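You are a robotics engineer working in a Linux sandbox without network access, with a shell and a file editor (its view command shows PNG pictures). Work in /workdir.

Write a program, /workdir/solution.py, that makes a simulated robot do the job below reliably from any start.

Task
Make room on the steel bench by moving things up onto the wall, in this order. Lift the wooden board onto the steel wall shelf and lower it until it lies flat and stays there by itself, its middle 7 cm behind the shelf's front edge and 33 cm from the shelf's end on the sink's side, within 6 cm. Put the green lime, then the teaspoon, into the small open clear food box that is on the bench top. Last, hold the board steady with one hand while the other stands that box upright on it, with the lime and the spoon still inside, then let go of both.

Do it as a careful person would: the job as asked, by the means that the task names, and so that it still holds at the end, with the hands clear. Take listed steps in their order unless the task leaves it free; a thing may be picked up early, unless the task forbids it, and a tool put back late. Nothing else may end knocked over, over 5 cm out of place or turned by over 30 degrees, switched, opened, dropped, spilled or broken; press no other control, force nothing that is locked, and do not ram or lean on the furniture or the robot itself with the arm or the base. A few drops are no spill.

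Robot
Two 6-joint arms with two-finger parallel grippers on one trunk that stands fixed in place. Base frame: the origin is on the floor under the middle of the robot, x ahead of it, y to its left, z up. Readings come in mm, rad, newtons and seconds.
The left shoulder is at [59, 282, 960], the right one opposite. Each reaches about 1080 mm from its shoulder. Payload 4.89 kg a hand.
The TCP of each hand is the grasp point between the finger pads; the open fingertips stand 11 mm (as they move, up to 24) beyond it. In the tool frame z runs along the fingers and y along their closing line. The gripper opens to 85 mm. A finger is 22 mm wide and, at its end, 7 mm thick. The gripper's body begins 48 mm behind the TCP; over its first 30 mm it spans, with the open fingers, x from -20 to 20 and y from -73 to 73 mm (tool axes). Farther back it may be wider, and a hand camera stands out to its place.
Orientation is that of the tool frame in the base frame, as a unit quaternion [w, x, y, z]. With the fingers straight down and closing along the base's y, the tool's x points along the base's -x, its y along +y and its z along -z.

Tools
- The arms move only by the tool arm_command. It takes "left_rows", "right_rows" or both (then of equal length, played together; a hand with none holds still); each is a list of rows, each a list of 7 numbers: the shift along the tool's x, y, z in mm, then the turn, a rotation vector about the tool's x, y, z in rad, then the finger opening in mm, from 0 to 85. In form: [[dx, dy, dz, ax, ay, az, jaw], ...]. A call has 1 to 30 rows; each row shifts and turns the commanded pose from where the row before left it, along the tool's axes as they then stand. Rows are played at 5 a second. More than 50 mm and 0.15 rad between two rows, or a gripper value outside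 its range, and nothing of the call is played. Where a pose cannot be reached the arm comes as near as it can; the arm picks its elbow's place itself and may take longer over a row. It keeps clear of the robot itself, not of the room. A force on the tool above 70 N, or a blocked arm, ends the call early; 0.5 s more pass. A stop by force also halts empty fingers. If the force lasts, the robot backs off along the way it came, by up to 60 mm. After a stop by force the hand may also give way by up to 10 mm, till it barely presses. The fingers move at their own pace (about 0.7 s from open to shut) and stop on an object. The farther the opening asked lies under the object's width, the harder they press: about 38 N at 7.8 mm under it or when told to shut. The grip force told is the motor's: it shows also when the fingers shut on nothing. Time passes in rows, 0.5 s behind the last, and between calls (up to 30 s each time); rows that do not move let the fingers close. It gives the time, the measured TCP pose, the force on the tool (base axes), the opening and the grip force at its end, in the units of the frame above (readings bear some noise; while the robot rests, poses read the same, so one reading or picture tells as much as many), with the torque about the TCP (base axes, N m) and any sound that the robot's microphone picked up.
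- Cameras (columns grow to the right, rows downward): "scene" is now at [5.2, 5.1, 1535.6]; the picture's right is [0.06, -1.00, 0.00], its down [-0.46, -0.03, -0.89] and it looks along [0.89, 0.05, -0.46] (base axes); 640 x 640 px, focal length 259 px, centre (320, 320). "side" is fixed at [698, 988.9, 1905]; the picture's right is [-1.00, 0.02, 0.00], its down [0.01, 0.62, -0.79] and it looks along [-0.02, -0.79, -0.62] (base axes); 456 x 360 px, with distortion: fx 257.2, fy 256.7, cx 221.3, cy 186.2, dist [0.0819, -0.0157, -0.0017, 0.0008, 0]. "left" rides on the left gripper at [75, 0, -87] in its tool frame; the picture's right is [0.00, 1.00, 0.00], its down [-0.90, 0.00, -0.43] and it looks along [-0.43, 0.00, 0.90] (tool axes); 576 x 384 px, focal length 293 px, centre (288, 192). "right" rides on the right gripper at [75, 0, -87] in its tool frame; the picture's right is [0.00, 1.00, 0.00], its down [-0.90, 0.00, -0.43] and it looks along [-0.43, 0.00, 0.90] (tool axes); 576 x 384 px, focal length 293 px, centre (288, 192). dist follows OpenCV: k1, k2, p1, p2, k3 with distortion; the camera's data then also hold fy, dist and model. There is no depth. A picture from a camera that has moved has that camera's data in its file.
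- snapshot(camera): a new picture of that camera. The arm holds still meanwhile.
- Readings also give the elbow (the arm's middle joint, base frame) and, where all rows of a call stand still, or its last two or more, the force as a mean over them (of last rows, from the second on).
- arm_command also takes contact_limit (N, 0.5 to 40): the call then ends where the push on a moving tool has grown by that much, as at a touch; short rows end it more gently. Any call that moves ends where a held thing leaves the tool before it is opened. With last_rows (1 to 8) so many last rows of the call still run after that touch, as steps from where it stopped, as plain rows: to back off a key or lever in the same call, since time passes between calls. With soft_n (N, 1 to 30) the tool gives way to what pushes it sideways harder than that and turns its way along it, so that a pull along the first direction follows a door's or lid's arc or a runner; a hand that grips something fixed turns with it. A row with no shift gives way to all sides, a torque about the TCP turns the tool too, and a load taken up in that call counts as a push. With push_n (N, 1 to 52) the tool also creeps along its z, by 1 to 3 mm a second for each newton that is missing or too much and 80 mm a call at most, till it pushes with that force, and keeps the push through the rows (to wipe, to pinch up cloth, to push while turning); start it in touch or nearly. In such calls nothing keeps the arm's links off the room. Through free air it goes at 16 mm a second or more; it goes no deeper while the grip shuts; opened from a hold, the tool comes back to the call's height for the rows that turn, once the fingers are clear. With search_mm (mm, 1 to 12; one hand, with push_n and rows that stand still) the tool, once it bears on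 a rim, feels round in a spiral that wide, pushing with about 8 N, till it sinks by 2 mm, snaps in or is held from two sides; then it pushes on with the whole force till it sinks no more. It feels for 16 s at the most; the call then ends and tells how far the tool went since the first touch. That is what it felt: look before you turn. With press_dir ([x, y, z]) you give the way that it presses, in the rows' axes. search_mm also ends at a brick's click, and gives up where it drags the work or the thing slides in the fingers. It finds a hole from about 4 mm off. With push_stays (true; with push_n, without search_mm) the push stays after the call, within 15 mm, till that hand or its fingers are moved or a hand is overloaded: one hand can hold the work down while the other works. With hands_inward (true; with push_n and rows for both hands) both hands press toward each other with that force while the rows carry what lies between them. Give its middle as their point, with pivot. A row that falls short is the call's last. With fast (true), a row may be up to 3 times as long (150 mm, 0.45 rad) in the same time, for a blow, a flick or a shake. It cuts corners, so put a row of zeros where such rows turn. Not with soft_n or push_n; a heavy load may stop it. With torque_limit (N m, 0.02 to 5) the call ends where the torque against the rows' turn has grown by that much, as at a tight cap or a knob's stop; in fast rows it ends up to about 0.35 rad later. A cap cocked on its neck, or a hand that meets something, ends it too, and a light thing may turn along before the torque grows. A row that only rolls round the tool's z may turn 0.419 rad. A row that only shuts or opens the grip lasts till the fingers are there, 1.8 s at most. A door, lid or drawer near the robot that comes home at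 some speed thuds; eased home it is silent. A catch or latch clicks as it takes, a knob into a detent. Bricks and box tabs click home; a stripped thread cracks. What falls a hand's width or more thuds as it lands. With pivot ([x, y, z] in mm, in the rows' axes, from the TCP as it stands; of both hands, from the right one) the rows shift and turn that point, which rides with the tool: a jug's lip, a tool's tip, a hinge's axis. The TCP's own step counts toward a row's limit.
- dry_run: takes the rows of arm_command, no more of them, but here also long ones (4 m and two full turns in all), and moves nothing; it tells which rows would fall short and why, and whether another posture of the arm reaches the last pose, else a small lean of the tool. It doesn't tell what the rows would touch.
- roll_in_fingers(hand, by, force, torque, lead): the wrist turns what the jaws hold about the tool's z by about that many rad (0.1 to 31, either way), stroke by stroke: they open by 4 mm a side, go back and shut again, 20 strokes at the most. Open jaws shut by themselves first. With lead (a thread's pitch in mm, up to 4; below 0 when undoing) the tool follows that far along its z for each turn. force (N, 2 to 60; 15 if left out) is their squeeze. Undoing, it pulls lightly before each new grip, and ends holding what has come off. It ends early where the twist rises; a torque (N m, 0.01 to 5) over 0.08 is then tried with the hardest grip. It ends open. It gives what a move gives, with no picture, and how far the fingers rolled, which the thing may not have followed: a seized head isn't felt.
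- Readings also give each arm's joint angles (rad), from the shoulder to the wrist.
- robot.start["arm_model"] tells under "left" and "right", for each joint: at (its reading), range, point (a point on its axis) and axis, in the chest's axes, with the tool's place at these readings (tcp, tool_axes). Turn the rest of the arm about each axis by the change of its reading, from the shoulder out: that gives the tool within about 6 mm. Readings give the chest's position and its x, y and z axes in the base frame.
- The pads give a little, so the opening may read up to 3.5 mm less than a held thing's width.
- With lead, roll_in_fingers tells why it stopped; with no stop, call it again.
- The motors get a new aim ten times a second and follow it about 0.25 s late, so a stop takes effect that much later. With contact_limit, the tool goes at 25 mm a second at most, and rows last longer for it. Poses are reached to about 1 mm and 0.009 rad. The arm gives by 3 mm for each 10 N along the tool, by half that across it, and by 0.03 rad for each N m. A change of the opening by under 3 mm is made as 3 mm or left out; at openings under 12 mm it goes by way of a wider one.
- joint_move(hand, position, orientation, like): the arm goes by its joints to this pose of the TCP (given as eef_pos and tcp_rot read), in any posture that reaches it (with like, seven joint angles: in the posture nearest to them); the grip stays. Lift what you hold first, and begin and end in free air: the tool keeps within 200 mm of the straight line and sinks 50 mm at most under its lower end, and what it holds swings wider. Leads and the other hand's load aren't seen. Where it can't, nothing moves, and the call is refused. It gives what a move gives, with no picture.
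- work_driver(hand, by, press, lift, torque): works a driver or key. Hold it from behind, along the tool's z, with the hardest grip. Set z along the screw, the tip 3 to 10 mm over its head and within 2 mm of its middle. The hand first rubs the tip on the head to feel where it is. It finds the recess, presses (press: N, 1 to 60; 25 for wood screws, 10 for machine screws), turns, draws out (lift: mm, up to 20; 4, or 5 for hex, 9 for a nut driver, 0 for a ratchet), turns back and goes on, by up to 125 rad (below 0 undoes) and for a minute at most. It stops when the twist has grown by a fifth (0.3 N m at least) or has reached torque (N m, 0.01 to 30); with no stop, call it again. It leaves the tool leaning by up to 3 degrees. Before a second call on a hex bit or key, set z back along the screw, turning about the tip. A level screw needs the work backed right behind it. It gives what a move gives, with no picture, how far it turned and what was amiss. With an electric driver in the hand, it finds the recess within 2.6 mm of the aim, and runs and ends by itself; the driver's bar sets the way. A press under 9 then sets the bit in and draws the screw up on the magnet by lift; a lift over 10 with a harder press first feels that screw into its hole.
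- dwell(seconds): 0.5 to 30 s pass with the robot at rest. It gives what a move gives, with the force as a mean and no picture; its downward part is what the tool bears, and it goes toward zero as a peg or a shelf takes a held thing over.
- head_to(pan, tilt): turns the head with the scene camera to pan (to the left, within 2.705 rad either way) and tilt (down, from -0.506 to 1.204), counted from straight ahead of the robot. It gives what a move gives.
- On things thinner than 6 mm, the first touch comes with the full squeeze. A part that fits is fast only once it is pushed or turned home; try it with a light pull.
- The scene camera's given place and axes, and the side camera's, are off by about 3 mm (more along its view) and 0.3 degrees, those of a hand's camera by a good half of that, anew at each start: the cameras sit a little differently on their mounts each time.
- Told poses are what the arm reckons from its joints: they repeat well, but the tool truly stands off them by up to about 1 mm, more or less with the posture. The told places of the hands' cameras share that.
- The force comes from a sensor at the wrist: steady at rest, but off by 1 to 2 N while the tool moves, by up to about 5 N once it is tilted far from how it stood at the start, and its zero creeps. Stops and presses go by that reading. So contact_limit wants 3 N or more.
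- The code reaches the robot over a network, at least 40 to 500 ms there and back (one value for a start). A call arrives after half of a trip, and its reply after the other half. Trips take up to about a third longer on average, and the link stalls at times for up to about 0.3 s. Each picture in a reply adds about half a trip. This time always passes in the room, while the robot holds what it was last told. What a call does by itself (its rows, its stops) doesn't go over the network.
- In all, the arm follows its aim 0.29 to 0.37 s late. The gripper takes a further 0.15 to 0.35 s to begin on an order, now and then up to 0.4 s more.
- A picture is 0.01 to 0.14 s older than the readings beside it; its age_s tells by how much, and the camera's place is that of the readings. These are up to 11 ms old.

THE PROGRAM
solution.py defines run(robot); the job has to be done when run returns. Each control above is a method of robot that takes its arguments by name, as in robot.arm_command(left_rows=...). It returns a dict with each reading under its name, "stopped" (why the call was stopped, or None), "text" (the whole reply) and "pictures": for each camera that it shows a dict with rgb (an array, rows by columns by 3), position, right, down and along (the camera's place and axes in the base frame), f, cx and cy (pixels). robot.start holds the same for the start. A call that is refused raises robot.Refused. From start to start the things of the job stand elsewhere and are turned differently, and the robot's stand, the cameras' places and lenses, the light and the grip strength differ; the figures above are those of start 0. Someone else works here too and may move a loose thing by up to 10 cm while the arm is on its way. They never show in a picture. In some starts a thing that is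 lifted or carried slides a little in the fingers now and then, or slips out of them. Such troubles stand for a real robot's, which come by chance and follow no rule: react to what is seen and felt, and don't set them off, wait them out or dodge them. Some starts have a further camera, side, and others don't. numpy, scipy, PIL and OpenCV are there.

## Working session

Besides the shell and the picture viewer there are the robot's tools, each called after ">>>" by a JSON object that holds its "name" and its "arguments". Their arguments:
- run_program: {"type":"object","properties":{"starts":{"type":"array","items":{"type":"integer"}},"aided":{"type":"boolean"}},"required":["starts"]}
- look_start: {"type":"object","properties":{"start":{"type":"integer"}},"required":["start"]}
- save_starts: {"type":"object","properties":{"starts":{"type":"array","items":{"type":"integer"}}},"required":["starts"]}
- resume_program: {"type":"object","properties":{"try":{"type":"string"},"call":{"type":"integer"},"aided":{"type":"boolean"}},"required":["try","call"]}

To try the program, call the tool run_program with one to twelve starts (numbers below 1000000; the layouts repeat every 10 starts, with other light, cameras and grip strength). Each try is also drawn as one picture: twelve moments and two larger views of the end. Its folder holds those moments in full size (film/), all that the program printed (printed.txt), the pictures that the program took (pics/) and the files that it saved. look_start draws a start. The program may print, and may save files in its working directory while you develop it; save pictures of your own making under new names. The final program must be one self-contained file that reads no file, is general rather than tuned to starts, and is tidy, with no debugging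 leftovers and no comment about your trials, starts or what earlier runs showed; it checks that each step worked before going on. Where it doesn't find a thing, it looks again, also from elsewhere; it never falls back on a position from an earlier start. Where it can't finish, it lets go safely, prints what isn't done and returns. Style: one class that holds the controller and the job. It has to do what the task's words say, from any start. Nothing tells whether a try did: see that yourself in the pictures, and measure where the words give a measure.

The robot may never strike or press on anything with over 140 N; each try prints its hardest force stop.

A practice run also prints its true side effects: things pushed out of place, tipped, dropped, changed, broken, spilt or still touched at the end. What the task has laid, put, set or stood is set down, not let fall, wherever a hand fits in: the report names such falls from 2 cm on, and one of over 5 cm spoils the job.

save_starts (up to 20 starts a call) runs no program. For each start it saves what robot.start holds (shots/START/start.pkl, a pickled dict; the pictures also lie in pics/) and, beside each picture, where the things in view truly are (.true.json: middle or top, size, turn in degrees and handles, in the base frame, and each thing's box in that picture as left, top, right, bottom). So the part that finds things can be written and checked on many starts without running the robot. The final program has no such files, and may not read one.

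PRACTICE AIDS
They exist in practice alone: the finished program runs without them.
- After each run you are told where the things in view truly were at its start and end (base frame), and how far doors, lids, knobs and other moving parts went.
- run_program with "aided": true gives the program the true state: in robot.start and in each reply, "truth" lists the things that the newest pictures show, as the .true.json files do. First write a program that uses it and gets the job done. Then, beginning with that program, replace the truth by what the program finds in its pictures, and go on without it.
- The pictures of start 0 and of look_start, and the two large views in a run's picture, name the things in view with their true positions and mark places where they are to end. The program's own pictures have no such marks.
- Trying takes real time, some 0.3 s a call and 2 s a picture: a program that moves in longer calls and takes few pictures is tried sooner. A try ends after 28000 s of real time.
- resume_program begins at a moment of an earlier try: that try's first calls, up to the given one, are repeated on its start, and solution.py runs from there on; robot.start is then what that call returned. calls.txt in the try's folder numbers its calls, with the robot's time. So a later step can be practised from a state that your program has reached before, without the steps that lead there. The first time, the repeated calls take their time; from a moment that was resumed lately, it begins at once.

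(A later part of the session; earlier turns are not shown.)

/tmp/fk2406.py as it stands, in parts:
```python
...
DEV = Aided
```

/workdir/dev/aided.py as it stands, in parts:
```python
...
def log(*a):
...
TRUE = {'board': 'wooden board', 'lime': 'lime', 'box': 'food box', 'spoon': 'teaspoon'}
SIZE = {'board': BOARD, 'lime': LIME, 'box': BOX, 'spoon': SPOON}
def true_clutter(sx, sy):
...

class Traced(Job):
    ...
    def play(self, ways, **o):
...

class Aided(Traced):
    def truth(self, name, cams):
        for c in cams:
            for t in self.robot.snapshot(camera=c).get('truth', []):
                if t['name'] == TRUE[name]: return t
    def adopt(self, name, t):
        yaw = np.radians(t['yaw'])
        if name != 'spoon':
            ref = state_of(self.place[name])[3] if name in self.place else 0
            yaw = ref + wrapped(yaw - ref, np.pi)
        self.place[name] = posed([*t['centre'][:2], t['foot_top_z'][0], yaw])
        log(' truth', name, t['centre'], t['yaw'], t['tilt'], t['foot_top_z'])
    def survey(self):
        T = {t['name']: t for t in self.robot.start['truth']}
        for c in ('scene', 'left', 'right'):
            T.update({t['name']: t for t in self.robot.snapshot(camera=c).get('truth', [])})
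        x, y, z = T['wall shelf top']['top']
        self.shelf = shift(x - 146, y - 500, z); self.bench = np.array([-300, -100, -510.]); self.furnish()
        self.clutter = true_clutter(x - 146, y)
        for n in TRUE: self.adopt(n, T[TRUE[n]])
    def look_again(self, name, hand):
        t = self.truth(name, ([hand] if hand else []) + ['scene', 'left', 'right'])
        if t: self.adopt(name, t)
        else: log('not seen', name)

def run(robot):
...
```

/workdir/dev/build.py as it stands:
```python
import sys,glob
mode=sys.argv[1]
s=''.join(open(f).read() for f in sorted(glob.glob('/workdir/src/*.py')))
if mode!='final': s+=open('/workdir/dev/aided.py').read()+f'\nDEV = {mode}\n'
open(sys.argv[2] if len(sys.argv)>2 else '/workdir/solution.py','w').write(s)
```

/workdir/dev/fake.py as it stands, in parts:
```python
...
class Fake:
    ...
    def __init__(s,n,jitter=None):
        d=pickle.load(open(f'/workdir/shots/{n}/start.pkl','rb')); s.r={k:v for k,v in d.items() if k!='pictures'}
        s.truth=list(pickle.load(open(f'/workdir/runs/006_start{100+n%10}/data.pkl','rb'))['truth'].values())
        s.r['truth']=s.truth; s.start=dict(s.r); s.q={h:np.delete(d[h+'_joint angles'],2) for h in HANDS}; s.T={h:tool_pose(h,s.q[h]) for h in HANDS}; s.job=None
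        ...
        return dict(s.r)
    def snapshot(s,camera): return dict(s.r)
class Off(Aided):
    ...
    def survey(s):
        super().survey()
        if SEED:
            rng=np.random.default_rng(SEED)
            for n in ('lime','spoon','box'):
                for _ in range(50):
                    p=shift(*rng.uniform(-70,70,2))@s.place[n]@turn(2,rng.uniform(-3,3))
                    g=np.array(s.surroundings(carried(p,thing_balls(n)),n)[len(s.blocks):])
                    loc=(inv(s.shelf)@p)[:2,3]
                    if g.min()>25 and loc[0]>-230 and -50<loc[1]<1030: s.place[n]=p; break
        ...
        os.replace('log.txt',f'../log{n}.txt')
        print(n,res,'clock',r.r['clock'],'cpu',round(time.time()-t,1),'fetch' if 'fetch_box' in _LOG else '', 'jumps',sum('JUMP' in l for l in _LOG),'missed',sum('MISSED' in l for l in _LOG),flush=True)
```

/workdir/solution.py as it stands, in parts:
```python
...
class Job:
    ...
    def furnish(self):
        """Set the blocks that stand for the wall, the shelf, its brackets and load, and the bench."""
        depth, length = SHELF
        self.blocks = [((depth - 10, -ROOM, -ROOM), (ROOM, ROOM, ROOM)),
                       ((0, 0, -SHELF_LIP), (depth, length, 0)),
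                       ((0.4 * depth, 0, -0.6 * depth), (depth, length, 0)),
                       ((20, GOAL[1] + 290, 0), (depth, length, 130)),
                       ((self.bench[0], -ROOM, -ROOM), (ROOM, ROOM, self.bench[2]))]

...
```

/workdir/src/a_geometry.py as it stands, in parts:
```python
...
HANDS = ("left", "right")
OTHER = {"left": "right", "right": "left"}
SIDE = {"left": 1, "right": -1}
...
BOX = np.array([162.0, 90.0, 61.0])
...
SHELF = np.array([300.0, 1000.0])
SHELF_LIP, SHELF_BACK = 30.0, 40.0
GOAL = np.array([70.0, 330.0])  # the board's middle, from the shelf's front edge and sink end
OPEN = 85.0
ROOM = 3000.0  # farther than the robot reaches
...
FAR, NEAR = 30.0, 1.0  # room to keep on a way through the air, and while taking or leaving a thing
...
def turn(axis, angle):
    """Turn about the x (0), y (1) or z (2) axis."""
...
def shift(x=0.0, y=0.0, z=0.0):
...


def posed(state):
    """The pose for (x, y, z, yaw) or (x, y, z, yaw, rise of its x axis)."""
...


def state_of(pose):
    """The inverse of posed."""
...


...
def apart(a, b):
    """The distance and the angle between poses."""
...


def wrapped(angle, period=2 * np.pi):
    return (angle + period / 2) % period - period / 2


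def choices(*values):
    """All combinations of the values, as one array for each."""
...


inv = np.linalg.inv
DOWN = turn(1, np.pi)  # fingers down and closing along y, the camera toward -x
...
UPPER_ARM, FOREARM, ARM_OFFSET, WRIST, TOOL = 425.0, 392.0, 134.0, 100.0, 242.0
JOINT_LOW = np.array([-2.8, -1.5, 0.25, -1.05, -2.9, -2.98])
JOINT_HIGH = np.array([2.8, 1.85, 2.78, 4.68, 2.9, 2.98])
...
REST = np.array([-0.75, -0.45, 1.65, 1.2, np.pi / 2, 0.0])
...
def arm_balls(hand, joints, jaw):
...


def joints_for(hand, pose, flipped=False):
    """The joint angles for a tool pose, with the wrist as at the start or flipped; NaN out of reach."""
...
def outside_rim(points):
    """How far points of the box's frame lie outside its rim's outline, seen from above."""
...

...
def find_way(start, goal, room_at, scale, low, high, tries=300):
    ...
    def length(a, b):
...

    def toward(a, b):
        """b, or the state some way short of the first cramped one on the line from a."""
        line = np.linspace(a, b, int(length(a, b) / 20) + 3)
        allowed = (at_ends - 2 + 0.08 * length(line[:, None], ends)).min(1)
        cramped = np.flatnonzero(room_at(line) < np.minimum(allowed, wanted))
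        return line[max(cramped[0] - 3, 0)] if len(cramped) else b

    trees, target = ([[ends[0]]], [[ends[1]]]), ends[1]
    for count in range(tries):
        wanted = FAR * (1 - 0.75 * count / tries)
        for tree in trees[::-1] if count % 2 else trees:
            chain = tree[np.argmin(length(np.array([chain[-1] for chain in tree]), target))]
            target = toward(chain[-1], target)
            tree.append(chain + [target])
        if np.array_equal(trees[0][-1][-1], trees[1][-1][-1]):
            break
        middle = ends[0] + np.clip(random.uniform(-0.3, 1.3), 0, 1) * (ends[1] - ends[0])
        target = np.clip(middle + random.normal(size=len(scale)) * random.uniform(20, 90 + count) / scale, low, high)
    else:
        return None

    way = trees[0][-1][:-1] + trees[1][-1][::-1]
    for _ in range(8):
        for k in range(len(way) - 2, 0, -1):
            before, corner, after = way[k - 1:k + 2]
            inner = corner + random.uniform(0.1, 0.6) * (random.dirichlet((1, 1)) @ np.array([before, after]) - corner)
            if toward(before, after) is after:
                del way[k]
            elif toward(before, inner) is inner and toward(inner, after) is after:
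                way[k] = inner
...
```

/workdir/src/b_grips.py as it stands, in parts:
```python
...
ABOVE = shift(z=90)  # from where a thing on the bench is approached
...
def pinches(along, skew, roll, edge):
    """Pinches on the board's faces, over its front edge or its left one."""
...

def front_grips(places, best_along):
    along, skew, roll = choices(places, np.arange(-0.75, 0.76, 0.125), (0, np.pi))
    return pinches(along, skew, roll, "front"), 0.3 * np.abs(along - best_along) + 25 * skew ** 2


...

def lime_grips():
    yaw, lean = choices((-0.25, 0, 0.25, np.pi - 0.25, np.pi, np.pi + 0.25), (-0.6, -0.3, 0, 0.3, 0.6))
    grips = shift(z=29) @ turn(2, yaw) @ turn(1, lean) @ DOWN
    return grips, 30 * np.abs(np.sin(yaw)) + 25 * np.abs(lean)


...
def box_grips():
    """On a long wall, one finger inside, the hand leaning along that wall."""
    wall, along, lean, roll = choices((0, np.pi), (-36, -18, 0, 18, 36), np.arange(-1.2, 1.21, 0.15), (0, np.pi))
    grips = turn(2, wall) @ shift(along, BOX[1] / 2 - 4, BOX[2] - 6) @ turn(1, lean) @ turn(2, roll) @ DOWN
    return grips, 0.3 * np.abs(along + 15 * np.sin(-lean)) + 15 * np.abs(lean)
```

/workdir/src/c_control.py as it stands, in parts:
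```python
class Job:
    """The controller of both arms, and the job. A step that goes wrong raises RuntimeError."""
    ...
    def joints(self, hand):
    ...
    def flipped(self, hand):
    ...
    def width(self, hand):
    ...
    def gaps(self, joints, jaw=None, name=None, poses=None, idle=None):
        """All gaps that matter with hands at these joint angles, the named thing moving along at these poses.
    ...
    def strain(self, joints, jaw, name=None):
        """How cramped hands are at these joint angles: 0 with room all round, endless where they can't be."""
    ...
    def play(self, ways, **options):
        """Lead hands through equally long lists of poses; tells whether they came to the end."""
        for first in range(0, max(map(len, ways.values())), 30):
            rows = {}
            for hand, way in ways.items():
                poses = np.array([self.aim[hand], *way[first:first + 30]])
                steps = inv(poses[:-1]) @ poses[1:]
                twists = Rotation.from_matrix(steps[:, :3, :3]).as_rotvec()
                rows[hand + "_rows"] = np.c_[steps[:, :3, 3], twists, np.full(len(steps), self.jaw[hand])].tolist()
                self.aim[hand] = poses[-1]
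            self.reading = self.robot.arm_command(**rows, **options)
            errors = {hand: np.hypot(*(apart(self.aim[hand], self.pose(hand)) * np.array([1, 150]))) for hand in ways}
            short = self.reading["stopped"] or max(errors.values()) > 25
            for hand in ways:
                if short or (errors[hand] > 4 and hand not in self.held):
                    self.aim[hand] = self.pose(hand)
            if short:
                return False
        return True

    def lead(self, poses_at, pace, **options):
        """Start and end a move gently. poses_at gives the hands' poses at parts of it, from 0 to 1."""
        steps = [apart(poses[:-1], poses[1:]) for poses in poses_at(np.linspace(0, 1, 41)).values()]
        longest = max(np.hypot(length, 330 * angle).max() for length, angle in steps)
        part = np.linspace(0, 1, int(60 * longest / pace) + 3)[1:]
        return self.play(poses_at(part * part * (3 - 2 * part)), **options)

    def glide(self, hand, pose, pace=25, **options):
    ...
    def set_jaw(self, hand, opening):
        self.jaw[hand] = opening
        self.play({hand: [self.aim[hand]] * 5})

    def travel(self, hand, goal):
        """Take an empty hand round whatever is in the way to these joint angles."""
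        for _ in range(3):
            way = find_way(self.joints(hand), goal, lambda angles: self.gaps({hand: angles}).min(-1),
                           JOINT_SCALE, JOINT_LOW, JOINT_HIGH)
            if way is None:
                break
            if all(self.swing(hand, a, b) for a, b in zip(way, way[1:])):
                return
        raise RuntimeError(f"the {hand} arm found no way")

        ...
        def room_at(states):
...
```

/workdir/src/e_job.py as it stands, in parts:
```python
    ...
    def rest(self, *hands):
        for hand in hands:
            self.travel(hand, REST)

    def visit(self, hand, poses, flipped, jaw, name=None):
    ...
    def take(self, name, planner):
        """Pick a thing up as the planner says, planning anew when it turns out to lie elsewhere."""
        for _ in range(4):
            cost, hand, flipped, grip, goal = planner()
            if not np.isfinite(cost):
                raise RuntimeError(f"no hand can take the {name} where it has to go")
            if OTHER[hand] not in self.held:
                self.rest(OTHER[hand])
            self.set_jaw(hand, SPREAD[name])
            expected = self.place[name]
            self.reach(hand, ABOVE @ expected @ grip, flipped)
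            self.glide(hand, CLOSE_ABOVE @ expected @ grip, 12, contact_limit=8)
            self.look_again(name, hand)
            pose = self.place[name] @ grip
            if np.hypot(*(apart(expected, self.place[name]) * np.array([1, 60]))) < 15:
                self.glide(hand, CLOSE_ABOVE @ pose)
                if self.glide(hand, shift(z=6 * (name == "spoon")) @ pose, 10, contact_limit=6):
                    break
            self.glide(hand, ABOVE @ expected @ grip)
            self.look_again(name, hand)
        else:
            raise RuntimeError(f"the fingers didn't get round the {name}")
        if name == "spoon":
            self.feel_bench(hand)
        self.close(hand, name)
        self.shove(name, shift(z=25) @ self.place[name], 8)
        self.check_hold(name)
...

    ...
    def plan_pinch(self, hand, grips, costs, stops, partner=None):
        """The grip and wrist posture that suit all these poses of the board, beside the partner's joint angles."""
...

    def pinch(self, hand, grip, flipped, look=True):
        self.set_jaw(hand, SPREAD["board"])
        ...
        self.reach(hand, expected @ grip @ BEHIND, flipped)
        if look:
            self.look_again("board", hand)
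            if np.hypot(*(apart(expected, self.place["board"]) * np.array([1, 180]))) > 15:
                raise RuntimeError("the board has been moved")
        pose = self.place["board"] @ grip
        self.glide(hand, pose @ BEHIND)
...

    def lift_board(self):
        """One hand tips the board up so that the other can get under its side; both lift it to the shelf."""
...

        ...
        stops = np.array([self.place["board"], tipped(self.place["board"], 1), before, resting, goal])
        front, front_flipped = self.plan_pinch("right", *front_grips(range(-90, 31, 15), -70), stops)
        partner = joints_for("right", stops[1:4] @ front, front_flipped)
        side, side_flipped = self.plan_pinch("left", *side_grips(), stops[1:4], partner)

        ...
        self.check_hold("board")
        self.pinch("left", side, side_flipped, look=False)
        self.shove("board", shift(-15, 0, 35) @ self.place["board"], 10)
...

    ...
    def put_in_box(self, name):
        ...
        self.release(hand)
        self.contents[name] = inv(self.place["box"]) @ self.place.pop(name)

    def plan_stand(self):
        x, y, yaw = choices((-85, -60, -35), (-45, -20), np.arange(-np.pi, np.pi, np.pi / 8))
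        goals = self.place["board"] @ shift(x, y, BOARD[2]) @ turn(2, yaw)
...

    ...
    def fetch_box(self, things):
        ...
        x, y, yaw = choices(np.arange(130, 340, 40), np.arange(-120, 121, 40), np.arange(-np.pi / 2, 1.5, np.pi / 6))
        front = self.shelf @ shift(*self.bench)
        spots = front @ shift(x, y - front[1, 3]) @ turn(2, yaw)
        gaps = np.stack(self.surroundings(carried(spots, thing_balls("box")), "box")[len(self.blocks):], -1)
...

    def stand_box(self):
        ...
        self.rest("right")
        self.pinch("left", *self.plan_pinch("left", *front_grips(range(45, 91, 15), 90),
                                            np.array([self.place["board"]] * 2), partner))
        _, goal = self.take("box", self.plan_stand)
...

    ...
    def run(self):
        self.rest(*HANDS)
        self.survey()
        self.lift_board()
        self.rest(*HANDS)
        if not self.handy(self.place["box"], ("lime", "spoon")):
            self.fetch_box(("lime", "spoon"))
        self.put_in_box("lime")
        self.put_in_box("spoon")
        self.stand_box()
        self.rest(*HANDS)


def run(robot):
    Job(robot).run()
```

```bash
cd /workdir; python - <<'E'
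s=open('/workdir/src/b_grips.py').read()
s=s.replace('''    """On a long wall, one finger inside, the hand leaning along that wall."""''','''    """On a long wall, one finger inside: the pads slant as the wall does, and the hand leans along it."""''')
s=s.replace("shift(along, BOX[1] / 2 - 4, BOX[2] - 6) @ turn(1, lean) @ turn(2, roll) @ DOWN","shift(along, BOX[1] / 2 - 3, BOX[2] - 2) @ turn(0, -0.15) @ turn(1, lean) \\\n        @ turn(2, roll) @ DOWN")
open('/workdir/src/b_grips.py','w').write(s)
E
dev/fakes; python -c "
import pickle,numpy as np
from PIL import Image
for n in range(10):
    T=pickle.load(open(f'runs/006_start{100+n}/data.pkl','rb'))['truth']; s=np.array(T['wall shelf top']['top'])-[146,0,0]
    print(n,s[:2],*[(k,(np.array(T[k]['centre'])-s)[:2].tolist(),T[k]['yaw']) for k in ('lime','food box','teaspoon')])
d=pickle.load(open('runs/006_start105/data.pkl','rb'))
Image.fromarray(np.vstack([np.hstack([d['l0']['rgb'],d['l1']['rgb']]),np.hstack([d['teaspoon']['rgb'],d['shelf_low']['rgb']])])).save('dev/m0.png')
for k in ('l0','l1','shelf_low'): print(d[k]['position'],d[k]['along'])
"
```

```text
0 FAIL there is no way to carry the box clock 252.4 cpu 28.7  jumps 0 missed 0
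1 FAIL there is no way to carry the box clock 240.5 cpu 23.1  jumps 0 missed 0
2 ok clock 338.2 cpu 21.8 fetch jumps 0 missed 0
3 ok clock 332.4 cpu 15.1 fetch jumps 0 missed 0
4 FAIL there is no way to carry the box clock 291.8 cpu 27.1 fetch jumps 0 missed 0
5 ok clock 355.4 cpu 21.5 fetch jumps 0 missed 0
6 ok clock 340.1 cpu 18.8 fetch jumps 0 missed 0
7 FAIL there is no way to carry the box clock 286.2 cpu 22.2 fetch jumps 0 missed 0
8 ok clock 334.6 cpu 15.5 fetch jumps 0 missed 0
9 ok clock 350.0 cpu 30.9 fetch jumps 0 missed 0
0 [850.  20.] ('lime', [-187.0, -410.0], -137.0) ('food box', [-175.0, 49.0], -30.0) ('teaspoon', [-199.0, 503.0], -11.0)
1 [600.  70.] ('lime', [-193.0, -446.0], -113.0) ('food box', [-130.0, 48.0], 136.0) ('teaspoon', [-179.0, 451.0], -24.0)
2 [550.  70.] ('lime', [-3.0, -491.0], -88.0) ('food box', [-218.0, 87.0], 75.0) ('teaspoon', [-144.0, 390.0], -75.0)
3 [600. 120.] ('lime', [-214.0, -467.0], -73.0) ('food box', [-261.0, 307.0], -80.0) ('teaspoon', [-92.0, 238.0], 81.0)
4 [600.  70.] ('lime', [-40.0, -516.0], -57.0) ('food box', [-43.0, 302.0], -177.0) ('teaspoon', [-119.0, 87.0], -129.0)
5 [600.  70.] ('lime', [-269.0, -575.0], 79.0) ('food box', [-136.0, 170.0], 16.0) ('teaspoon', [46.0, 285.0], 35.0)
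6 [700.  70.] ('lime', [-202.0, -509.0], 140.0) ('food box', [-225.0, 211.0], 64.0) ('teaspoon', [-185.0, 416.0], 11.0)
7 [600.  70.] ('lime', [-34.0, -385.0], -45.0) ('food box', [-124.0, 106.0], 179.0) ('teaspoon', [-110.0, 401.0], -135.0)
8 [650.  70.] ('lime', [-202.0, -517.0], -2.0) ('food box', [-183.0, 297.0], -146.0) ('teaspoon', [43.0, 257.0], 26.0)
9 [800. -30.] ('lime', [56.0, -401.0], 59.0) ('food box', [-174.0, 213.0], 37.0) ('teaspoon', [-186.0, 463.0], 53.0)
[ 334.7  500.5 1288.5] [ 4.266e-01 -5.000e-04 -9.045e-01]
[ 335.3  189.3 1288.5] [ 4.271e-01  8.000e-04 -9.042e-01]
[ 257.2 -328.9 1162.3] [ 0.9924 -0.0044 -0.1228]
```

View /workdir/dev/m0.png

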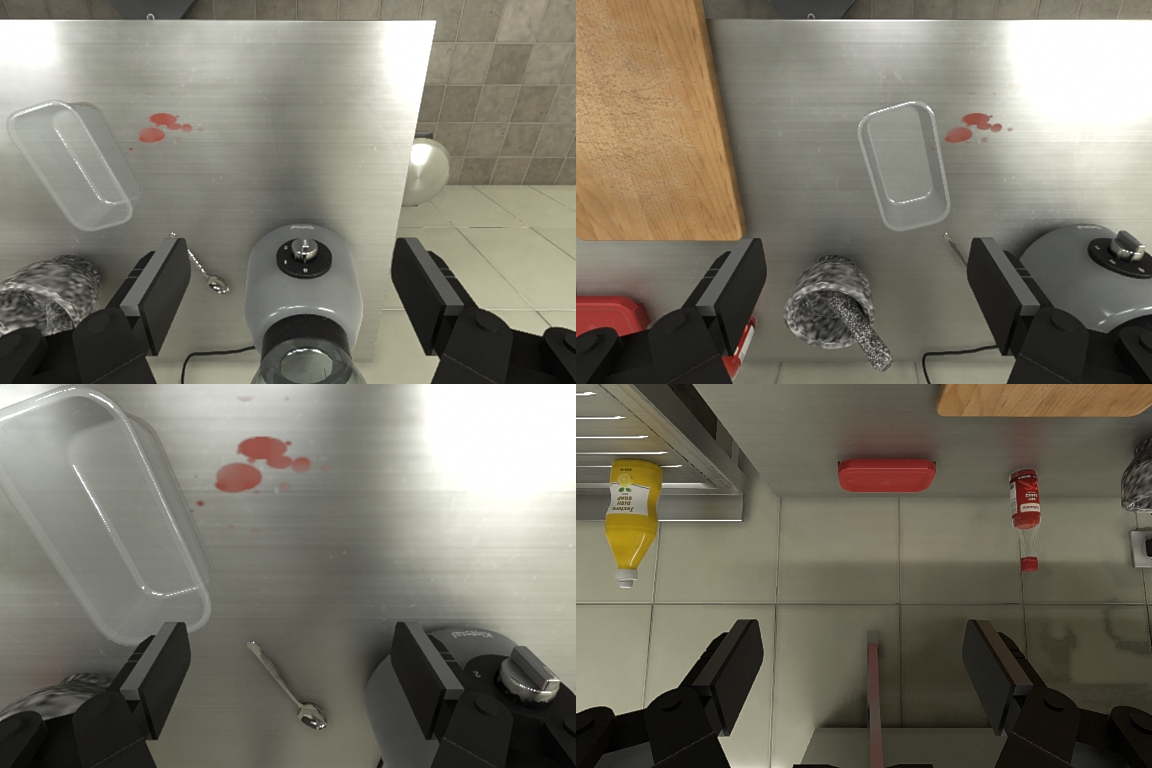

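```bash
cd /workdir; for n in 0 1 4; do grep -v "^   t" /tmp/fake/log$n.txt | tail -8 | grep "plan\|pinch left" | cut -c1-170;  done; cat > /tmp/t.py <<'E'
import sys; sys.argv=['x']; __name__='x'
exec(open('/workdir/dev/fake.py').read()); SEED=0
os.chdir('/tmp/fake')
fw=find_way
def find_way(a,b,room_at,*r,**k):
    global LAST
    w=fw(a,b,room_at,*r,**k)
    if w is None: print('no way',a,b,room_at(np.array([a,b])),r[1:])
    return w
for n in (1,4):
    j=Off(Fake(n))
    try: j.run()
    except RuntimeError as e:
        g=j.held['right'][1]; goal=[l for l in _LOG if l.startswith('carry')][-1]; print(goal)
        b=np.array(goal.split('[')[1].strip(']').split(),float); P=np.array([j.place['box'],posed(b)])
        q=joints_for('right',P@g,j.flipped('right')); print(q); G=j.gaps({'right':q},22,'box',P); print(G.min(-1),G.argmin(-1),G.shape)
E
OMP_NUM_THREADS=1 python /tmp/t.py
```

```text
 pinch left False [-149.   90.   11.] z [1. 0. 0.] x [ 0.  1. -0.]
pinch left [-149.     90.     11.      1.57   -0.  ]
 plan box 69.15 right False grip [-36. -42.  59.] z [ 0.87  0.07 -0.49] x [-0.5   0.13 -0.86] goal [ 860. -170. 1432.   -0.   -0.] cpu 0.27
 pinch left False [-150.61   86.31   11.  ] z [ 0.99 -0.12  0.  ] x [ 0.12  0.99 -0.  ]
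pinch left [-150.61   86.31   11.      1.45   -0.  ]
 plan box 57.09 right False grip [ 36. -42.  59.] z [-0.68  0.11 -0.72] x [-0.73 -0.1   0.67] goal [ 635.   -120.   1432.     -1.96    0.  ] cpu 0.3
 pinch left False [-149.   90.   11.] z [1. 0. 0.] x [ 0.  1. -0.]
pinch left [-149.     90.     11.      1.57   -0.  ]
 plan box 41.89 right False grip [-36. -42.  59.] z [ 0.56  0.12 -0.82] x [-0.83  0.08 -0.56] goal [ 635. -120. 1432.   -0.   -0.] cpu 0.36
no way [470.         118.         925.          -0.76794487   0.        ] [ 635.         -120.         1457.           -1.96349541    0.        ] [25. 25.] ([-3000.0, -3000.0, -3000.0, -3000.0, np.float64(1.0127741573843044e-18)], [3000.0, 3000.0, 3000.0, 3000.0, np.float64(6.701477393547555e-18)])
no way [470.         118.         925.          -0.76794487   0.        ] [ 635.        -120.        1457.           4.3196899    0.       ] [25. 25.] ([-3000.0, -3000.0, -3000.0, -3000.0, np.float64(1.0127741573843044e-18)], [3000.0, 3000.0, 3000.0, 3000.0, np.float64(6.701477393547555e-18)])
carry box [ 635.   -120.   1457.     -1.96    0.  ]
[[0.38365242 0.36667374 1.66356233 1.78955022 0.840454   1.00005999]
 [0.01386515 0.13978522 0.68903163 1.29930926 0.94699522 2.0689808 ]]
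[25. 25.] [23 24] (2, 29)
no way [510.         -40.         925.           0.52359878  -0.        ] [ 635. -120. 1457.    0.   -0.] [25. 25.] ([-3000.0, -3000.0, -3000.0, -3000.0, np.float64(-2.203228732313358e-17)], [3000.0, 3000.0, 3000.0, 3000.0, np.float64(-2.1282475952025e-18)])
no way [510.         -40.         925.           0.52359878  -0.        ] [ 635.         -120.         1457.            6.28318531   -0.        ] [25. 25.] ([-3000.0, -3000.0, -3000.0, -3000.0, np.float64(-2.203228732313358e-17)], [3000.0, 3000.0, 3000.0, 3000.0, np.float64(-2.1282475952025e-18)])
carry box [ 635. -120. 1457.   -0.   -0.]
[[ 0.26828927  0.01189499  2.27343683  2.8484556   1.30576837 -0.13175822]
 [ 0.22191463  0.20446514  0.5723794   1.39305511  1.57476071  0.26713226]]
[25. 25.] [23 24] (2, 29)
```

```bash
cd /workdir; cat > /tmp/t.py <<'E'
import sys; sys.argv=['x']; __name__='x'
exec(open('/workdir/dev/fake.py').read()); SEED=0
os.chdir('/tmp/fake')
j=Off(Fake(4))
try: j.run()
except RuntimeError as e:
    g=j.held['right'][1]; print(j.joints('left'))
    for z in (1000,1200,1300,1400,1480):
        print('z',z)
        x,y=np.meshgrid(np.arange(300,620,50),np.arange(0,-460,-75),indexing='ij'); P=shift(x,y,z).reshape(-1,4,4)
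        G=j.gaps({'right':joints_for('right',P@g,False)},22,'box',P)
        print(np.c_[np.clip(G.min(-1),-99,99).reshape(x.shape).astype(int),G.argmin(-1).reshape(x.shape)])
E
OMP_NUM_THREADS=1 python /tmp/t.py
```

```text
[ 0.81642441  0.18049105  1.53683295  3.28668946  2.38922259 -1.56994623]
z 1000
[[ 46  70  54 -99 -99 -99 -99   0   1   1   0   0   0   0]
 [ 10  57  57 -99 -99 -99 -99   0   0   1   0   0   0   0]
 [-26  34  63  54  10 -99 -21   0   0   1   1   4   0   4]
 [-49  21  72  61  58  -7  20   0   0   1   1   1   4   4]
 [-41  26  83  72  67  58  63   0   0   1   1   1   4   4]
 [ -8  45  96  86  80  78  73   0   0   1   1   1   4   4]
 [ 28  73  92  82  82  89  96   0  25  25  25  25   4   4]]
z 1200
[[-52  -5  58 -99 -99 -99 -99   0   0  27   0   0   0   0]
 [-73 -19  51 -99 -99 -99 -99   0   0   0   0   0   0   0]
 [-57  -9  56  99  14 -99  24   0   0   0   1   4   0   4]
 [-61  12  77  99  69  10  43   0   0   0  17   4   4   4]
 [-47  13  49  71  99  58  64   0   0  17  17   4   4   4]
 [-67   6  15  49  88  80  71   0   0  17  17  21   4   4]
 [-40 -10 -10  26  38  38  38   0  17  17  17  21  21  21]]
z 1300
[[-54 -23  47 -99 -99 -99 -99   0  27  27   0   0   0   0]
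 [-72 -25  47 -99 -99 -99 -99   0   0  27   0   0   0   0]
 [-68 -20  50  50  32 -99  53   0   0  24  24   4   0  16]
 [-67 -21  44  46  60  38  66   0   0   0  24  24   4  16]
 [-66 -30  30  30  30  30  30   0   0  20  20  20  20  20]
 [-57  -8  -8  -7  16  16  16   0  10  10  10  20  20  20]
 [-40 -25 -25 -18  16  16  16   0  17  17  10  20  20  20]]
z 1400
[[-51 -28  45 -99 -99 -99 -99  27  27  27   0   0   0   0]
 [-46 -23  37 -99 -99 -99 -99   0  27  27   0   0   0   0]
 [-45 -28   8   8  35 -99  53   0  27  24  24  24   0  16]
 [-45 -22 -22 -22  28  68  66  27  27  24  24  24  20  16]
 [-42 -22 -22 -22  18  18  18   0  24  24  24  20  20  20]
 [-32 -22 -22 -22 -10 -10 -10   0  24  24  24  20  20  20]
 [-26 -22 -22 -22 -10 -10 -10   0  24  24  24  20  20  20]]
z 1480
[[ 11  18  69 -99 -99 -99 -99  27  27  27   0   0   0   0]
 [  4  17  68 -99 -99 -99 -99  27  27  27   0   0   0   0]
 [-13   8  52  52  65 -99  53  27  27  24  24  24   0  16]
 [-13   6  48  48  62  86  66  27  27  24  24  24  16  16]
 [-13   8  48  48  62  76  76  27  27  24  24  24  20  20]
 [-13   6  48  48  62  70  70  27  27  24  24  24  20  20]
 [-99  20  48  48  62  70  67   0  27  24  24  24  20   1]]
```

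```bash
cd /workdir; python - <<'E'
s=open('/workdir/src/b_grips.py').read()
a=s.index("def front_grips"); b=s.index("def lime_grips")
s=s[:a]+'''def front_grips():
    along, skew, roll = choices(np.arange(-90, 31, 15), np.arange(-0.75, 0.76, 0.125), (0, np.pi))
    return pinches(along, skew, roll, "front"), 0.3 * np.abs(along + 70) + 25 * skew ** 2


def side_grips(middle):
    along, skew, roll = choices((-30, -15, 0, 10), np.arange(0.1, 0.91, 0.1), (0, np.pi))
    return pinches(middle + along, skew, roll, "left"), 0.3 * np.abs(along) + 25 * np.abs(skew - 0.5)


'''+s[b:]
open('/workdir/src/b_grips.py','w').write(s)
s=open('/workdir/src/e_job.py').read()
s=s.replace("*front_grips(range(-90, 31, 15), -70)","*front_grips()").replace("*side_grips(),","*side_grips(25),")
s=s.replace('''*self.plan_pinch("left", *front_grips(range(45, 91, 15), 90),
                                            np.array([self.place["board"]] * 2), partner))''','''*self.plan_pinch("left", *side_grips(-130), np.array([self.place["board"]] * 2), partner))''')
s=s.replace("(-85, -60, -35), (-45, -20)","(-85, -60, -35), (-40, -15)")
open('/workdir/src/e_job.py','w').write(s)
E
dev/fakes; for n in 0 2 4 9; do grep -v "^   t" /tmp/fake/log$n.txt | grep "plan box\|^ pinch" | tail -3 | cut -c1-170;  done
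```

```text
0 ok clock 289.3 cpu 18.5  jumps 0 missed 0
1 ok clock 303.2 cpu 15.1  jumps 0 missed 0
2 ok clock 337.4 cpu 20.0 fetch jumps 0 missed 0
3 ok clock 325.5 cpu 13.1 fetch jumps 0 missed 0
4 FAIL there is no way to carry the box clock 301.3 cpu 21.2 fetch jumps 0 missed 0
5 ok clock 358.3 cpu 19.9 fetch jumps 0 missed 0
6 ok clock 338.4 cpu 16.1 fetch jumps 0 missed 0
7 FAIL there is no way to carry the box clock 293.7 cpu 21.4 fetch jumps 0 missed 0
8 ok clock 340.5 cpu 15.1 fetch jumps 0 missed 0
9 ok clock 342.9 cpu 18.6 fetch jumps 0 missed 0
 plan box 63.37 right False grip [-36. -42.  59.] z [ 0.87  0.07 -0.49] x [-0.5   0.13 -0.86] goal [ 860. -165. 1432.   -0.   -0.] cpu 0.19
 pinch left False [-118.02  103.07   11.  ] z [ 0.48 -0.88  0.  ] x [-0.88 -0.48  0.  ]
 plan box 63.37 right False grip [-36. -42.  59.] z [ 0.87  0.07 -0.49] x [-0.5   0.13 -0.86] goal [ 860. -165. 1432.   -0.   -0.] cpu 0.19
 plan box 41.59 right False grip [-36. -42.  59.] z [ 0.56  0.12 -0.82] x [-0.83  0.08 -0.56] goal [ 585. -115. 1432.    0.    0.] cpu 0.25
 pinch left False [-118.02  103.07   11.  ] z [ 0.48 -0.88  0.  ] x [-0.88 -0.48  0.  ]
 plan box 41.59 right False grip [-36. -42.  59.] z [ 0.56  0.12 -0.82] x [-0.83  0.08 -0.56] goal [ 585. -115. 1432.    0.    0.] cpu 0.22
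 plan box 40.92 right False grip [-36. -42.  59.] z [ 0.56  0.12 -0.82] x [-0.83  0.08 -0.56] goal [ 635. -115. 1432.   -0.   -0.] cpu 0.21
 pinch left False [-118.02  103.07   11.  ] z [ 0.48 -0.88  0.  ] x [-0.88 -0.48  0.  ]
 plan box 40.92 right False grip [-36. -42.  59.] z [ 0.56  0.12 -0.82] x [-0.83  0.08 -0.56] goal [ 635. -115. 1432.   -0.   -0.] cpu 0.21
 plan box 42.2 right False grip [-36. -42.  59.] z [ 0.78  0.09 -0.61] x [-0.62  0.12 -0.77] goal [ 835. -215. 1432.    0.    0.] cpu 0.16
 pinch left False [-118.02  103.07   11.  ] z [ 0.48 -0.88  0.  ] x [-0.88 -0.48  0.  ]
 plan box 42.2 right False grip [-36. -42.  59.] z [ 0.78  0.09 -0.61] x [-0.62  0.12 -0.77] goal [ 835. -215. 1432.    0.    0.] cpu 0.16
```

```bash
cd /workdir; python - <<'E'
s=open('/workdir/src/a_geometry.py').read()
a=s.index("    trees, target = ([[ends"); b=s.index("    way = trees[0][-1][:-1]")
s=s[:a]+'''    def targets():
        """The goal, then roomy states strewn ever more widely about the straight way."""
        yield ends[1]
        for spread in np.linspace(90, 330, 12):
            middles = ends[0] + np.clip(random.uniform(-0.3, 1.3, (150, 1)), 0, 1) * (ends[1] - ends[0])
            states = np.clip(middles + spread * random.normal(size=middles.shape) / scale, low, high)
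            yield from states[room_at(states) > wanted][:tries // 12]

    trees = [[ends[0]]], [[ends[1]]]
    for count, target in enumerate(targets()):
        wanted = max(FAR * (1 - 1.5 * count / tries), FAR / 4)
        for tree in trees[::-1] if count % 2 else trees:
            chain = tree[np.argmin(length(np.array([chain[-1] for chain in tree]), target))]
            target = toward(chain[-1], target)
            tree.append(chain + [target])
        if np.array_equal(trees[0][-1][-1], trees[1][-1][-1]):
            break
    else:
        return None

'''+s[b:]
open('/workdir/src/a_geometry.py','w').write(s)
E
dev/fakes; SEED=1 dev/fakes
```

```text
0 ok clock 285.2 cpu 13.6  jumps 0 missed 0
1 ok clock 303.3 cpu 14.4  jumps 0 missed 0
2 ok clock 335.0 cpu 15.7 fetch jumps 0 missed 0
3 ok clock 324.1 cpu 15.4 fetch jumps 0 missed 0
4 ok clock 338.7 cpu 17.6 fetch jumps 0 missed 0
5 ok clock 354.9 cpu 14.5 fetch jumps 0 missed 0
6 ok clock 341.3 cpu 13.4 fetch jumps 0 missed 0
7 ok clock 327.8 cpu 15.6 fetch jumps 0 missed 0
8 ok clock 340.4 cpu 17.8 fetch jumps 0 missed 0
9 ok clock 348.8 cpu 21.2 fetch jumps 0 missed 0
0 ok clock 290.3 cpu 10.5  jumps 0 missed 0
1 ok clock 321.9 cpu 13.0 fetch jumps 0 missed 0
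2 ok clock 335.4 cpu 14.6 fetch jumps 0 missed 0
3 ok clock 322.3 cpu 19.8 fetch jumps 0 missed 0
4 ok clock 333.8 cpu 23.3 fetch jumps 0 missed 0
5 ok clock 346.4 cpu 17.9 fetch jumps 0 missed 0
6 ok clock 340.9 cpu 12.5 fetch jumps 0 missed 0
7 ok clock 334.8 cpu 14.2 fetch jumps 0 missed 0
8 ok clock 332.6 cpu 18.4 fetch jumps 0 missed 0
9 ok clock 333.8 cpu 21.6 fetch jumps 0 missed 0
```

```bash
cd /workdir; cat > src/d_look.py <<'E'

    # ------------------------------------------------------------ looking

    def snap(self, camera):
        """A new picture, with a mask of the pixels that the arms leave free."""
        picture = self.robot.snapshot(camera=camera)["pictures"][camera]
        arms = [arm_balls(hand, self.joints(hand), np.clip(self.width(hand), 0, OPEN)) for hand in HANDS]
        return dict(picture, free=unhidden(picture, np.vstack(arms)))

    def head_view(self, point):
        x, y, z = point - HEAD
        self.reading = self.robot.head_to(pan=np.arctan2(y, x), tilt=np.clip(np.arctan2(-z, np.hypot(x, y)), -0.4, 1.1))
        return self.snap("scene")

    def hand_view(self, point, distance, lean=0.1, yaw=0.0):
        """A list with a picture of a point from above, looking toward yaw by lean; empty if no hand gets there."""
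        turned, leaning, farther = choices(np.arange(-1.5, 1.6, 0.25), (-0.3, -0.15, 0, 0.15, 0.3, 0.5), (0.8, 1, 1.2))
        poses = shift(*point) @ turn(2, yaw + turned) @ turn(1, -lean - leaning) @ DOWN \
            @ shift(*(-CAMERA - np.outer(farther * distance, SIGHT)).T)
        costs = 30 * np.abs(turned) + 80 * np.abs(leaning) + 80 * np.abs(farther - 1)
        totals = np.array([costs + self.strain({hand: joints_for(hand, poses)}, OPEN) + 500 * (hand in self.held)
                           - 0.05 * SIDE[hand] * poses[:, 1, 3] for hand in HANDS])
        which, best = np.unravel_index(totals.argmin(), totals.shape)
        if totals[which, best] > 300:
            return []
        hand = HANDS[which]
        self.rest(OTHER[hand])
        self.set_jaw(hand, OPEN)
        self.travel(hand, joints_for(hand, poses[best]))
        return [self.snap(hand)]

    def on_bench(self, x, y, z=0.0):
        """The pose at this depth behind the bench's front edge, this far along the shelf and this high."""
        return self.shelf @ shift(self.bench[0] + x, y, self.bench[2] + z)

    def sweep(self, depth=130):
        """Pictures from above, all along the bench."""
        return [picture for y in np.linspace(0, SHELF[1], 5)
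                for picture in self.hand_view(self.on_bench(depth, y)[:3, 3], 390)]

    def furnish(self):
        """Set the blocks that stand for the wall, the shelf, its brackets and load, and the bench."""
        depth, length = SHELF
        self.blocks = [((depth - 10, -ROOM, -ROOM), (ROOM, ROOM, ROOM)),
                       ((0, 0, -SHELF_LIP), (depth, length, 0)),
                       ((0.4 * depth, 0, -0.6 * depth), (depth, length, 0)),
                       ((20, GOAL[1] + 290, 0), (depth, length, 130)),
                       ((self.bench[0], -ROOM, -ROOM), (ROOM, ROOM, self.bench[2]))]

    def survey(self):
        """Find the furniture, the things of the job and whatever else stands on the bench."""
        self.rest(*HANDS)
        for y, z in ((0, 1150), (-250, 1250), (250, 1250), (0, 900)):
            pictures = [self.head_view(np.array([700, y, z]))]
            shelf, board = self.find_shelf(pictures[0]), self.find_board(pictures)
            if shelf is not None and board is not None:
                break
        else:
            raise RuntimeError("the shelf or the board isn't to be seen")
        self.shelf, self.bench = shelf, self.find_bench(pictures, shelf, board)
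        self.furnish()
        self.blocks += [((-60, -ROOM, -ROOM), (ROOM, ROOM, 0)),
                        ((self.bench[0] + 40, -ROOM, -ROOM), (ROOM, ROOM, self.bench[2] + 120))]
        pictures += self.sweep()
        for y, yaw in ((950, -0.5), (900, 0), (850, 0.6), (550, 0.3), (450, -0.4), (100, 0.3), (0, -0.3)):
            pictures += self.hand_view(self.on_bench(350, y, 170)[:3, 3], 450, 0.85, yaw)
        self.place["board"] = self.find_board(pictures, board)
        self.bench = self.find_bench(pictures, shelf, self.place["board"])
        for name in ("box", "lime", "spoon"):
            self.locate(name, pictures)
        self.clutter = self.map_clutter(pictures)
        self.furnish()

    def see(self, name, pictures, near=None):
        """Take a thing's place from the pictures, if they show it; with near, only about that pose."""
        pose = self.find_board(pictures, near) if name == "board" else self.find(name, pictures, near)
        if pose is not None:
            self.place[name] = pose
        return pose is not None

    def locate(self, name, pictures=()):
        """Find a thing on the bench: in these pictures, else from above its last place, else anywhere."""
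        if pictures and self.see(name, pictures):
            return
        last = self.place.get(name)
        if last is not None:
            pictures = self.hand_view(last[:3, 3], 300) + self.hand_view(last[:3, 3], 330, 0.3, 0.6)
            if pictures and self.see(name, pictures, last):
                return
        for depth in (130, 330, 60):
            if self.see(name, self.sweep(depth) + [self.head_view(self.on_bench(250, SHELF[1] / 2)[:3, 3])]):
                return
        raise RuntimeError(f"the {name} isn't to be seen on the bench")

    def see_board(self, hand=None):
        """Look at the board from the head and, if given, from a hand as it stands."""
        last = self.place["board"]
        pictures = [self.head_view(last[:3, 3])] + ([self.snap(hand)] if hand else [])
        if not self.see("board", pictures, last) and not self.see("board", pictures):
            raise RuntimeError("the board isn't to be seen")

    def see_inside(self, name, hand):
        """Whether the lime or the spoon is in the box, seen from this hand or else from right above."""
        for look in (lambda: [self.snap(hand)], lambda: self.hand_view(self.place["box"][:3, 3], 260),
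                     lambda: self.hand_view(self.place["box"][:3, 3], 260, 0.1, 1.0)):
            pictures = look()
            if pictures and self.see("box", pictures, self.place["box"]):
                pose = self.find_inside(name, pictures)
                if pose is not None:
                    self.contents[name] = inv(self.place["box"]) @ pose
                    self.place.pop(name, None)
                    return True
        return False
E
python - <<'E'
s=open('/workdir/src/a_geometry.py').read()
s=s.replace("JOINT_LOW =","""HEAD = np.array([0.0, 0.0, 1530.0])
CAMERA, SIGHT = np.array([75.0, 0.0, -87.0]), np.array([-0.28, 0.0, 0.96])  # in the tool's frame; clear of the fingers
JOINT_LOW =""")
open('/workdir/src/a_geometry.py','w').write(s)
open('/workdir/src/bb_vision.py','w').write('''

# ---------------------------------------------------------------- pictures

def project(picture, points):
    """The columns, rows and depths of points."""
    offset = points - picture["position"]
    depth = offset @ picture["along"]
    scale = picture["f"] / np.maximum(depth, 1)
    return picture["cx"] + scale * (offset @ picture["right"]), picture["cy"] + scale * (offset @ picture["down"]), depth


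def unhidden(picture, balls):
    """A mask of the pixels that the balls don't cover."""
    mask = np.ones(picture["rgb"].shape[:2], np.uint8)
    around = np.array(list(itertools.product((-1, 0, 1), repeat=3)))
    around = around / np.maximum(np.linalg.norm(around, axis=1, keepdims=True), 1)
    for *centre, radius in balls:
        columns, rows, depths = project(picture, centre + (1.1 * radius + 4) * around)
        if depths.min() > 5:
            cv2.fillConvexPoly(mask, cv2.convexHull(np.c_[columns, rows].astype(np.int32)), 0)
    return mask
''')
s=open('/workdir/src/c_control.py').read()
s=s.replace('''        self.jaw[hand] = opening
        self.play({hand: [self.aim[hand]] * 5})''','''        if opening != self.jaw[hand]:
            self.jaw[hand] = opening
            self.play({hand: [self.aim[hand]] * 6})''')
s=s.replace('''        for _ in range(3):
            way = find_way(self.joints(hand), goal,''','''        for _ in range(3):
            if np.abs(self.joints(hand) - goal).max() < 0.02:
                return
            way = find_way(self.joints(hand), goal,''')
open('/workdir/src/c_control.py','w').write(s)
s=open('/workdir/src/e_job.py').read()
s=s.replace('''        for hand in hands:
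            self.travel(hand, REST)''','''        for hand in set(hands) - set(self.held):
            self.travel(hand, REST)''').replace("for hand in set(hands) - set(self.held):\n            self.travel(hand, REST)","for hand in hands:\n            if hand not in self.held:\n                self.travel(hand, REST)")
s=s.replace('''            if OTHER[hand] not in self.held:
                self.rest(OTHER[hand])''','''            self.rest(OTHER[hand])''')
s=s.replace('''            self.look_again(name, hand)
            pose = self.place[name] @ grip
            if np.hypot(*(apart(expected, self.place[name]) * np.array([1, 60]))) < 15:
''','''            if self.see(name, [self.snap(hand)], expected) and mismatch(expected, self.place[name], 60) < 15:
                pose = self.place[name] @ grip
''').replace('''            self.glide(hand, ABOVE @ expected @ grip)
            self.look_again(name, hand)
''','''            self.glide(hand, ABOVE @ expected @ grip)
            self.locate(name)
''')
s=s.replace('''        if look:
            self.look_again("board", hand)
            if np.hypot(*(apart(expected, self.place["board"]) * np.array([1, 180]))) > 15:
                raise RuntimeError("the board has been moved")
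''','''        self.see_board(hand)
        if mismatch(expected, self.place["board"], 180) > 20:
            raise RuntimeError("the board isn't where it was")
''').replace(", look=True","").replace(", look=False","")
s=s.replace('''        self.contents[name] = inv(self.place["box"]) @ self.place.pop(name)
''','''        if not self.see_inside(name, hand):
            raise RuntimeError(f"the {name} isn't in the box")
''')
s=s.replace('''        self.rest(*HANDS)
        self.survey()
        self.lift_board()
        self.rest(*HANDS)
''','''        self.survey()
        self.rest(*HANDS)
        self.lift_board()
        self.rest(*HANDS)
        self.see_board()
''').replace('''        self.stand_box()
        self.rest(*HANDS)
''','''        self.stand_box()
        self.snap("right")
        self.rest(*HANDS)
        self.see_board()
''')
s=s.replace("front = self.shelf @ shift(*self.bench)\n        spots = front @ shift(x, y - front[1, 3]) @ turn(2, yaw)","spots = self.on_bench(x, y - self.shelf[1, 3]) @ turn(2, yaw)")
open('/workdir/src/e_job.py','w').write(s)
s=open('/workdir/src/a_geometry.py').read()
s=s.replace('''def wrapped(''','''def mismatch(a, b, size):
    """About how far the ends of a thing of this half size lie apart in two poses."""
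    length, angle = apart(a, b)
    return np.hypot(length, size * angle)


def wrapped(''')
open('/workdir/src/a_geometry.py','w').write(s)
s=open('/workdir/src/c_control.py').read()
s=s.replace("np.hypot(*(apart(self.aim[hand], self.pose(hand)) * np.array([1, 150])))","mismatch(self.aim[hand], self.pose(hand), 150)")
s=s.replace('''        steps = [apart(poses[:-1], poses[1:]) for poses in poses_at(np.linspace(0, 1, 41)).values()]
        longest = max(np.hypot(length, 330 * angle).max() for length, angle in steps)
''','''        longest = max(mismatch(way[:-1], way[1:], 330).max() for way in poses_at(np.linspace(0, 1, 41)).values())
''')
open('/workdir/src/c_control.py','w').write(s)
s=open('/workdir/dev/aided.py').read()
a=s.index("class Aided(Traced)")
s=s[:a]+'''class Recorded(Traced):
    """keeps every picture with its context, for work on the vision"""
    shots = []
    def snap(self, camera):
        r = self.robot.snapshot(camera=camera); keep = self.robot.snapshot; self.robot.snapshot = lambda camera: r
        try: p = super().snap(camera)
        finally: self.robot.snapshot = keep
        import inspect
        p.update(truth={t['name']: t for t in r.get('truth', [])}, camera=camera, by=[f.function for f in inspect.stack()[1:9] if f.function not in ('g', '<lambda>')], place=dict(self.place), held={h: v[0] for h, v in self.held.items()}, clock=self.reading['clock'], inside=list(self.contents),
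                 arms={h: (self.joints(h), self.width(h)) for h in HANDS})
        self.shots.append(p)
        return p
    def run(self):
        try: super().run()
        finally:
            import pickle; pickle.dump(self.shots, open('shots.pkl', 'wb'))

class Aided(Recorded):
    def true_pose(self, name, pictures):
        t = next((p['truth'][TRUE[name]] for p in pictures[::-1] if TRUE[name] in p['truth']), None)
        if t is None: log(' not seen', name); return None
        yaw = np.radians(t['yaw'])
        if name != 'spoon':
            ref = state_of(self.place[name])[3] if name in self.place else 0
            yaw = ref + wrapped(yaw - ref, np.pi)
        log(' truth', name, t['centre'], t['yaw'], t['tilt'], t['foot_top_z'])
        rise = -np.radians(t['tilt']) if name == 'board' and t['tilt'] > 5 else 0
        return posed([*t['centre'], yaw, rise]) @ shift(z=-SIZE[name][2] / 2)
    def find_shelf(self, picture):
        x, y, z = picture['truth']['wall shelf top']['top']; return shift(x - 146, y - 500, z)
    def find_bench(self, pictures, shelf, board): return np.array([-300, -100, -510.])
    def find_board(self, pictures, near=None): return self.true_pose('board', pictures)
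    def find(self, name, pictures, near=None): return self.true_pose(name, pictures)
    def find_inside(self, name, pictures):
        p = self.true_pose(name, pictures)
        return p if p is not None and outside_rim((inv(self.place['box']) @ p)[:3, 3]) < 0 else None
    def map_clutter(self, pictures): return true_clutter(self.shelf[0, 3], self.shelf[1, 3] + 500)

def run(robot):
    try: DEV(robot).run()
    except Exception:
        log(_tb.format_exc()); print(_tb.format_exc()[-150:])
'''
open('/workdir/dev/aided.py','w').write(s)
s=open('/workdir/dev/fake.py').read()
a=s.index("    def snapshot(s,camera)"); b=s.index("        if SEED:")
s=s[:a]+'''    def head_to(s,pan,tilt): return dict(s.r)
class Off(Aided):
    def check_hold(s,n): pass
    def run(s): Job.run(s)
    def snap(s,c): return {'truth':{t['name']:t for t in s.robot.truth}}
    def true_pose(s,n,p): return s.place[n] if n in s.place else super().true_pose(n,p)
    def survey(s):
        super().survey()
'''+s[b:]
s=s.replace("'jumps',","'views',sum(l.startswith('view') for l in _LOG),'jumps',").replace("    def snap(s,c): return","    def snap(s,c): log('view',c,s.pose(c)[:3,3] if c!='scene' else '', s.pose(c)[:3,2] if c!='scene' else ''); return")
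open('/workdir/dev/fake.py','w').write(s)
E
dev/fakes; grep ^view /tmp/fake/log2.txt | head -14;  grep ^view /tmp/fake/log0.txt | head -14
```

```text
0 ok clock 367.6 cpu 25.4  views 27 jumps 0 missed 0
1 ok clock 369.2 cpu 25.2  views 27 jumps 0 missed 0
2 FAIL the left arm found no way clock 31.1 cpu 3.6  views 6 jumps 0 missed 0
3 ok clock 380.5 cpu 24.5 fetch views 28 jumps 0 missed 0
4 ok clock 405.6 cpu 28.7 fetch views 28 jumps 0 missed 0
5 ok clock 413.3 cpu 27.1 fetch views 28 jumps 0 missed 0
6 ok clock 408.6 cpu 22.4 fetch views 28 jumps 0 missed 0
7 ok clock 403.0 cpu 28.2 fetch views 28 jumps 0 missed 0
8 ok clock 411.2 cpu 27.5 fetch views 28 jumps 0 missed 0
9 ok clock 428.9 cpu 34.3 fetch views 28 jumps 0 missed 0
view scene  
view right [ 317.1 -430.5 1182.3] [ 0.1 -0.  -1. ]
view right [ 317.1 -180.5 1182.3] [ 0.1 -0.  -1. ]
view left [ 317.1   70.1 1182.9] [ 0.1  0.  -1. ]
view left [ 317.1  320.1 1182.9] [ 0.1  0.  -1. ]
view left [ 317.1  570.1 1183. ] [ 0.1  0.  -1. ]
view scene  
view right [ 617.2 -480.2 1182.3] [ 0.1 -0.  -1. ]
view right [ 617.2 -230.2 1182.3] [ 0.1 -0.  -1. ]
view left [ 617.1   19.7 1182.3] [ 0.1  0.  -1. ]
view left [ 617.1  269.7 1182.3] [ 0.1  0.  -1. ]
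view left [ 617.1  519.7 1182.4] [ 0.1  0.  -1. ]
view left [ 642.8  610.1 1259.2] [ 0.66 -0.36 -0.66]
view left [ 606.9  419.7 1259.2] [ 0.75  0.   -0.66]
view left [ 658.1  204.3 1259.1] [ 0.62  0.42 -0.66]
view right [ 620.1  -16.7 1259.1] [ 0.72  0.22 -0.66]
view left [ 630.    83.7 1259.1] [ 0.69 -0.29 -0.66]
view right [ 620.1 -466.7 1259.2] [ 0.72  0.22 -0.66]
view right [ 620.1 -393.6 1259.2] [ 0.72 -0.22 -0.66]
view scene  
```

```bash
cd /workdir; python - <<'E'
s=open('/workdir/src/d_look.py').read()
s=s.replace('''        self.travel(hand, joints_for(hand, poses[best]))
        return [self.snap(hand)]''','''        try:
            self.travel(hand, joints_for(hand, poses[best]))
        except RuntimeError:
            return []
        return [self.snap(hand)]''').replace("totals[which, best] > 300","totals[which, best] > 150")
open('/workdir/src/d_look.py','w').write(s)
E
OMP_NUM_THREADS=1 python dev/fake.py 2; grep ^view /tmp/fake/log2.txt | sed -n 7,14p; python dev/build.py Aided
```

```text
2 ok clock 397.8 cpu 33.8 fetch views 26 jumps 0 missed 0
view left [ 358.1  254.7 1259.7] [ 0.62  0.42 -0.66]
view left [ 320.    33.5 1259.7] [ 0.72  0.22 -0.66]
view left [ 330.1  134.1 1259.7] [ 0.69 -0.29 -0.66]
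view right [ 395.9 -540.5 1259.1] [ 0.52  0.54 -0.66]
view right [ 350.3 -277.4 1259.1] [ 0.64 -0.39 -0.66]
view scene  
view right [ 144.3 -161.   911. ] [0.93 0.37 0.  ]
view scene  
```

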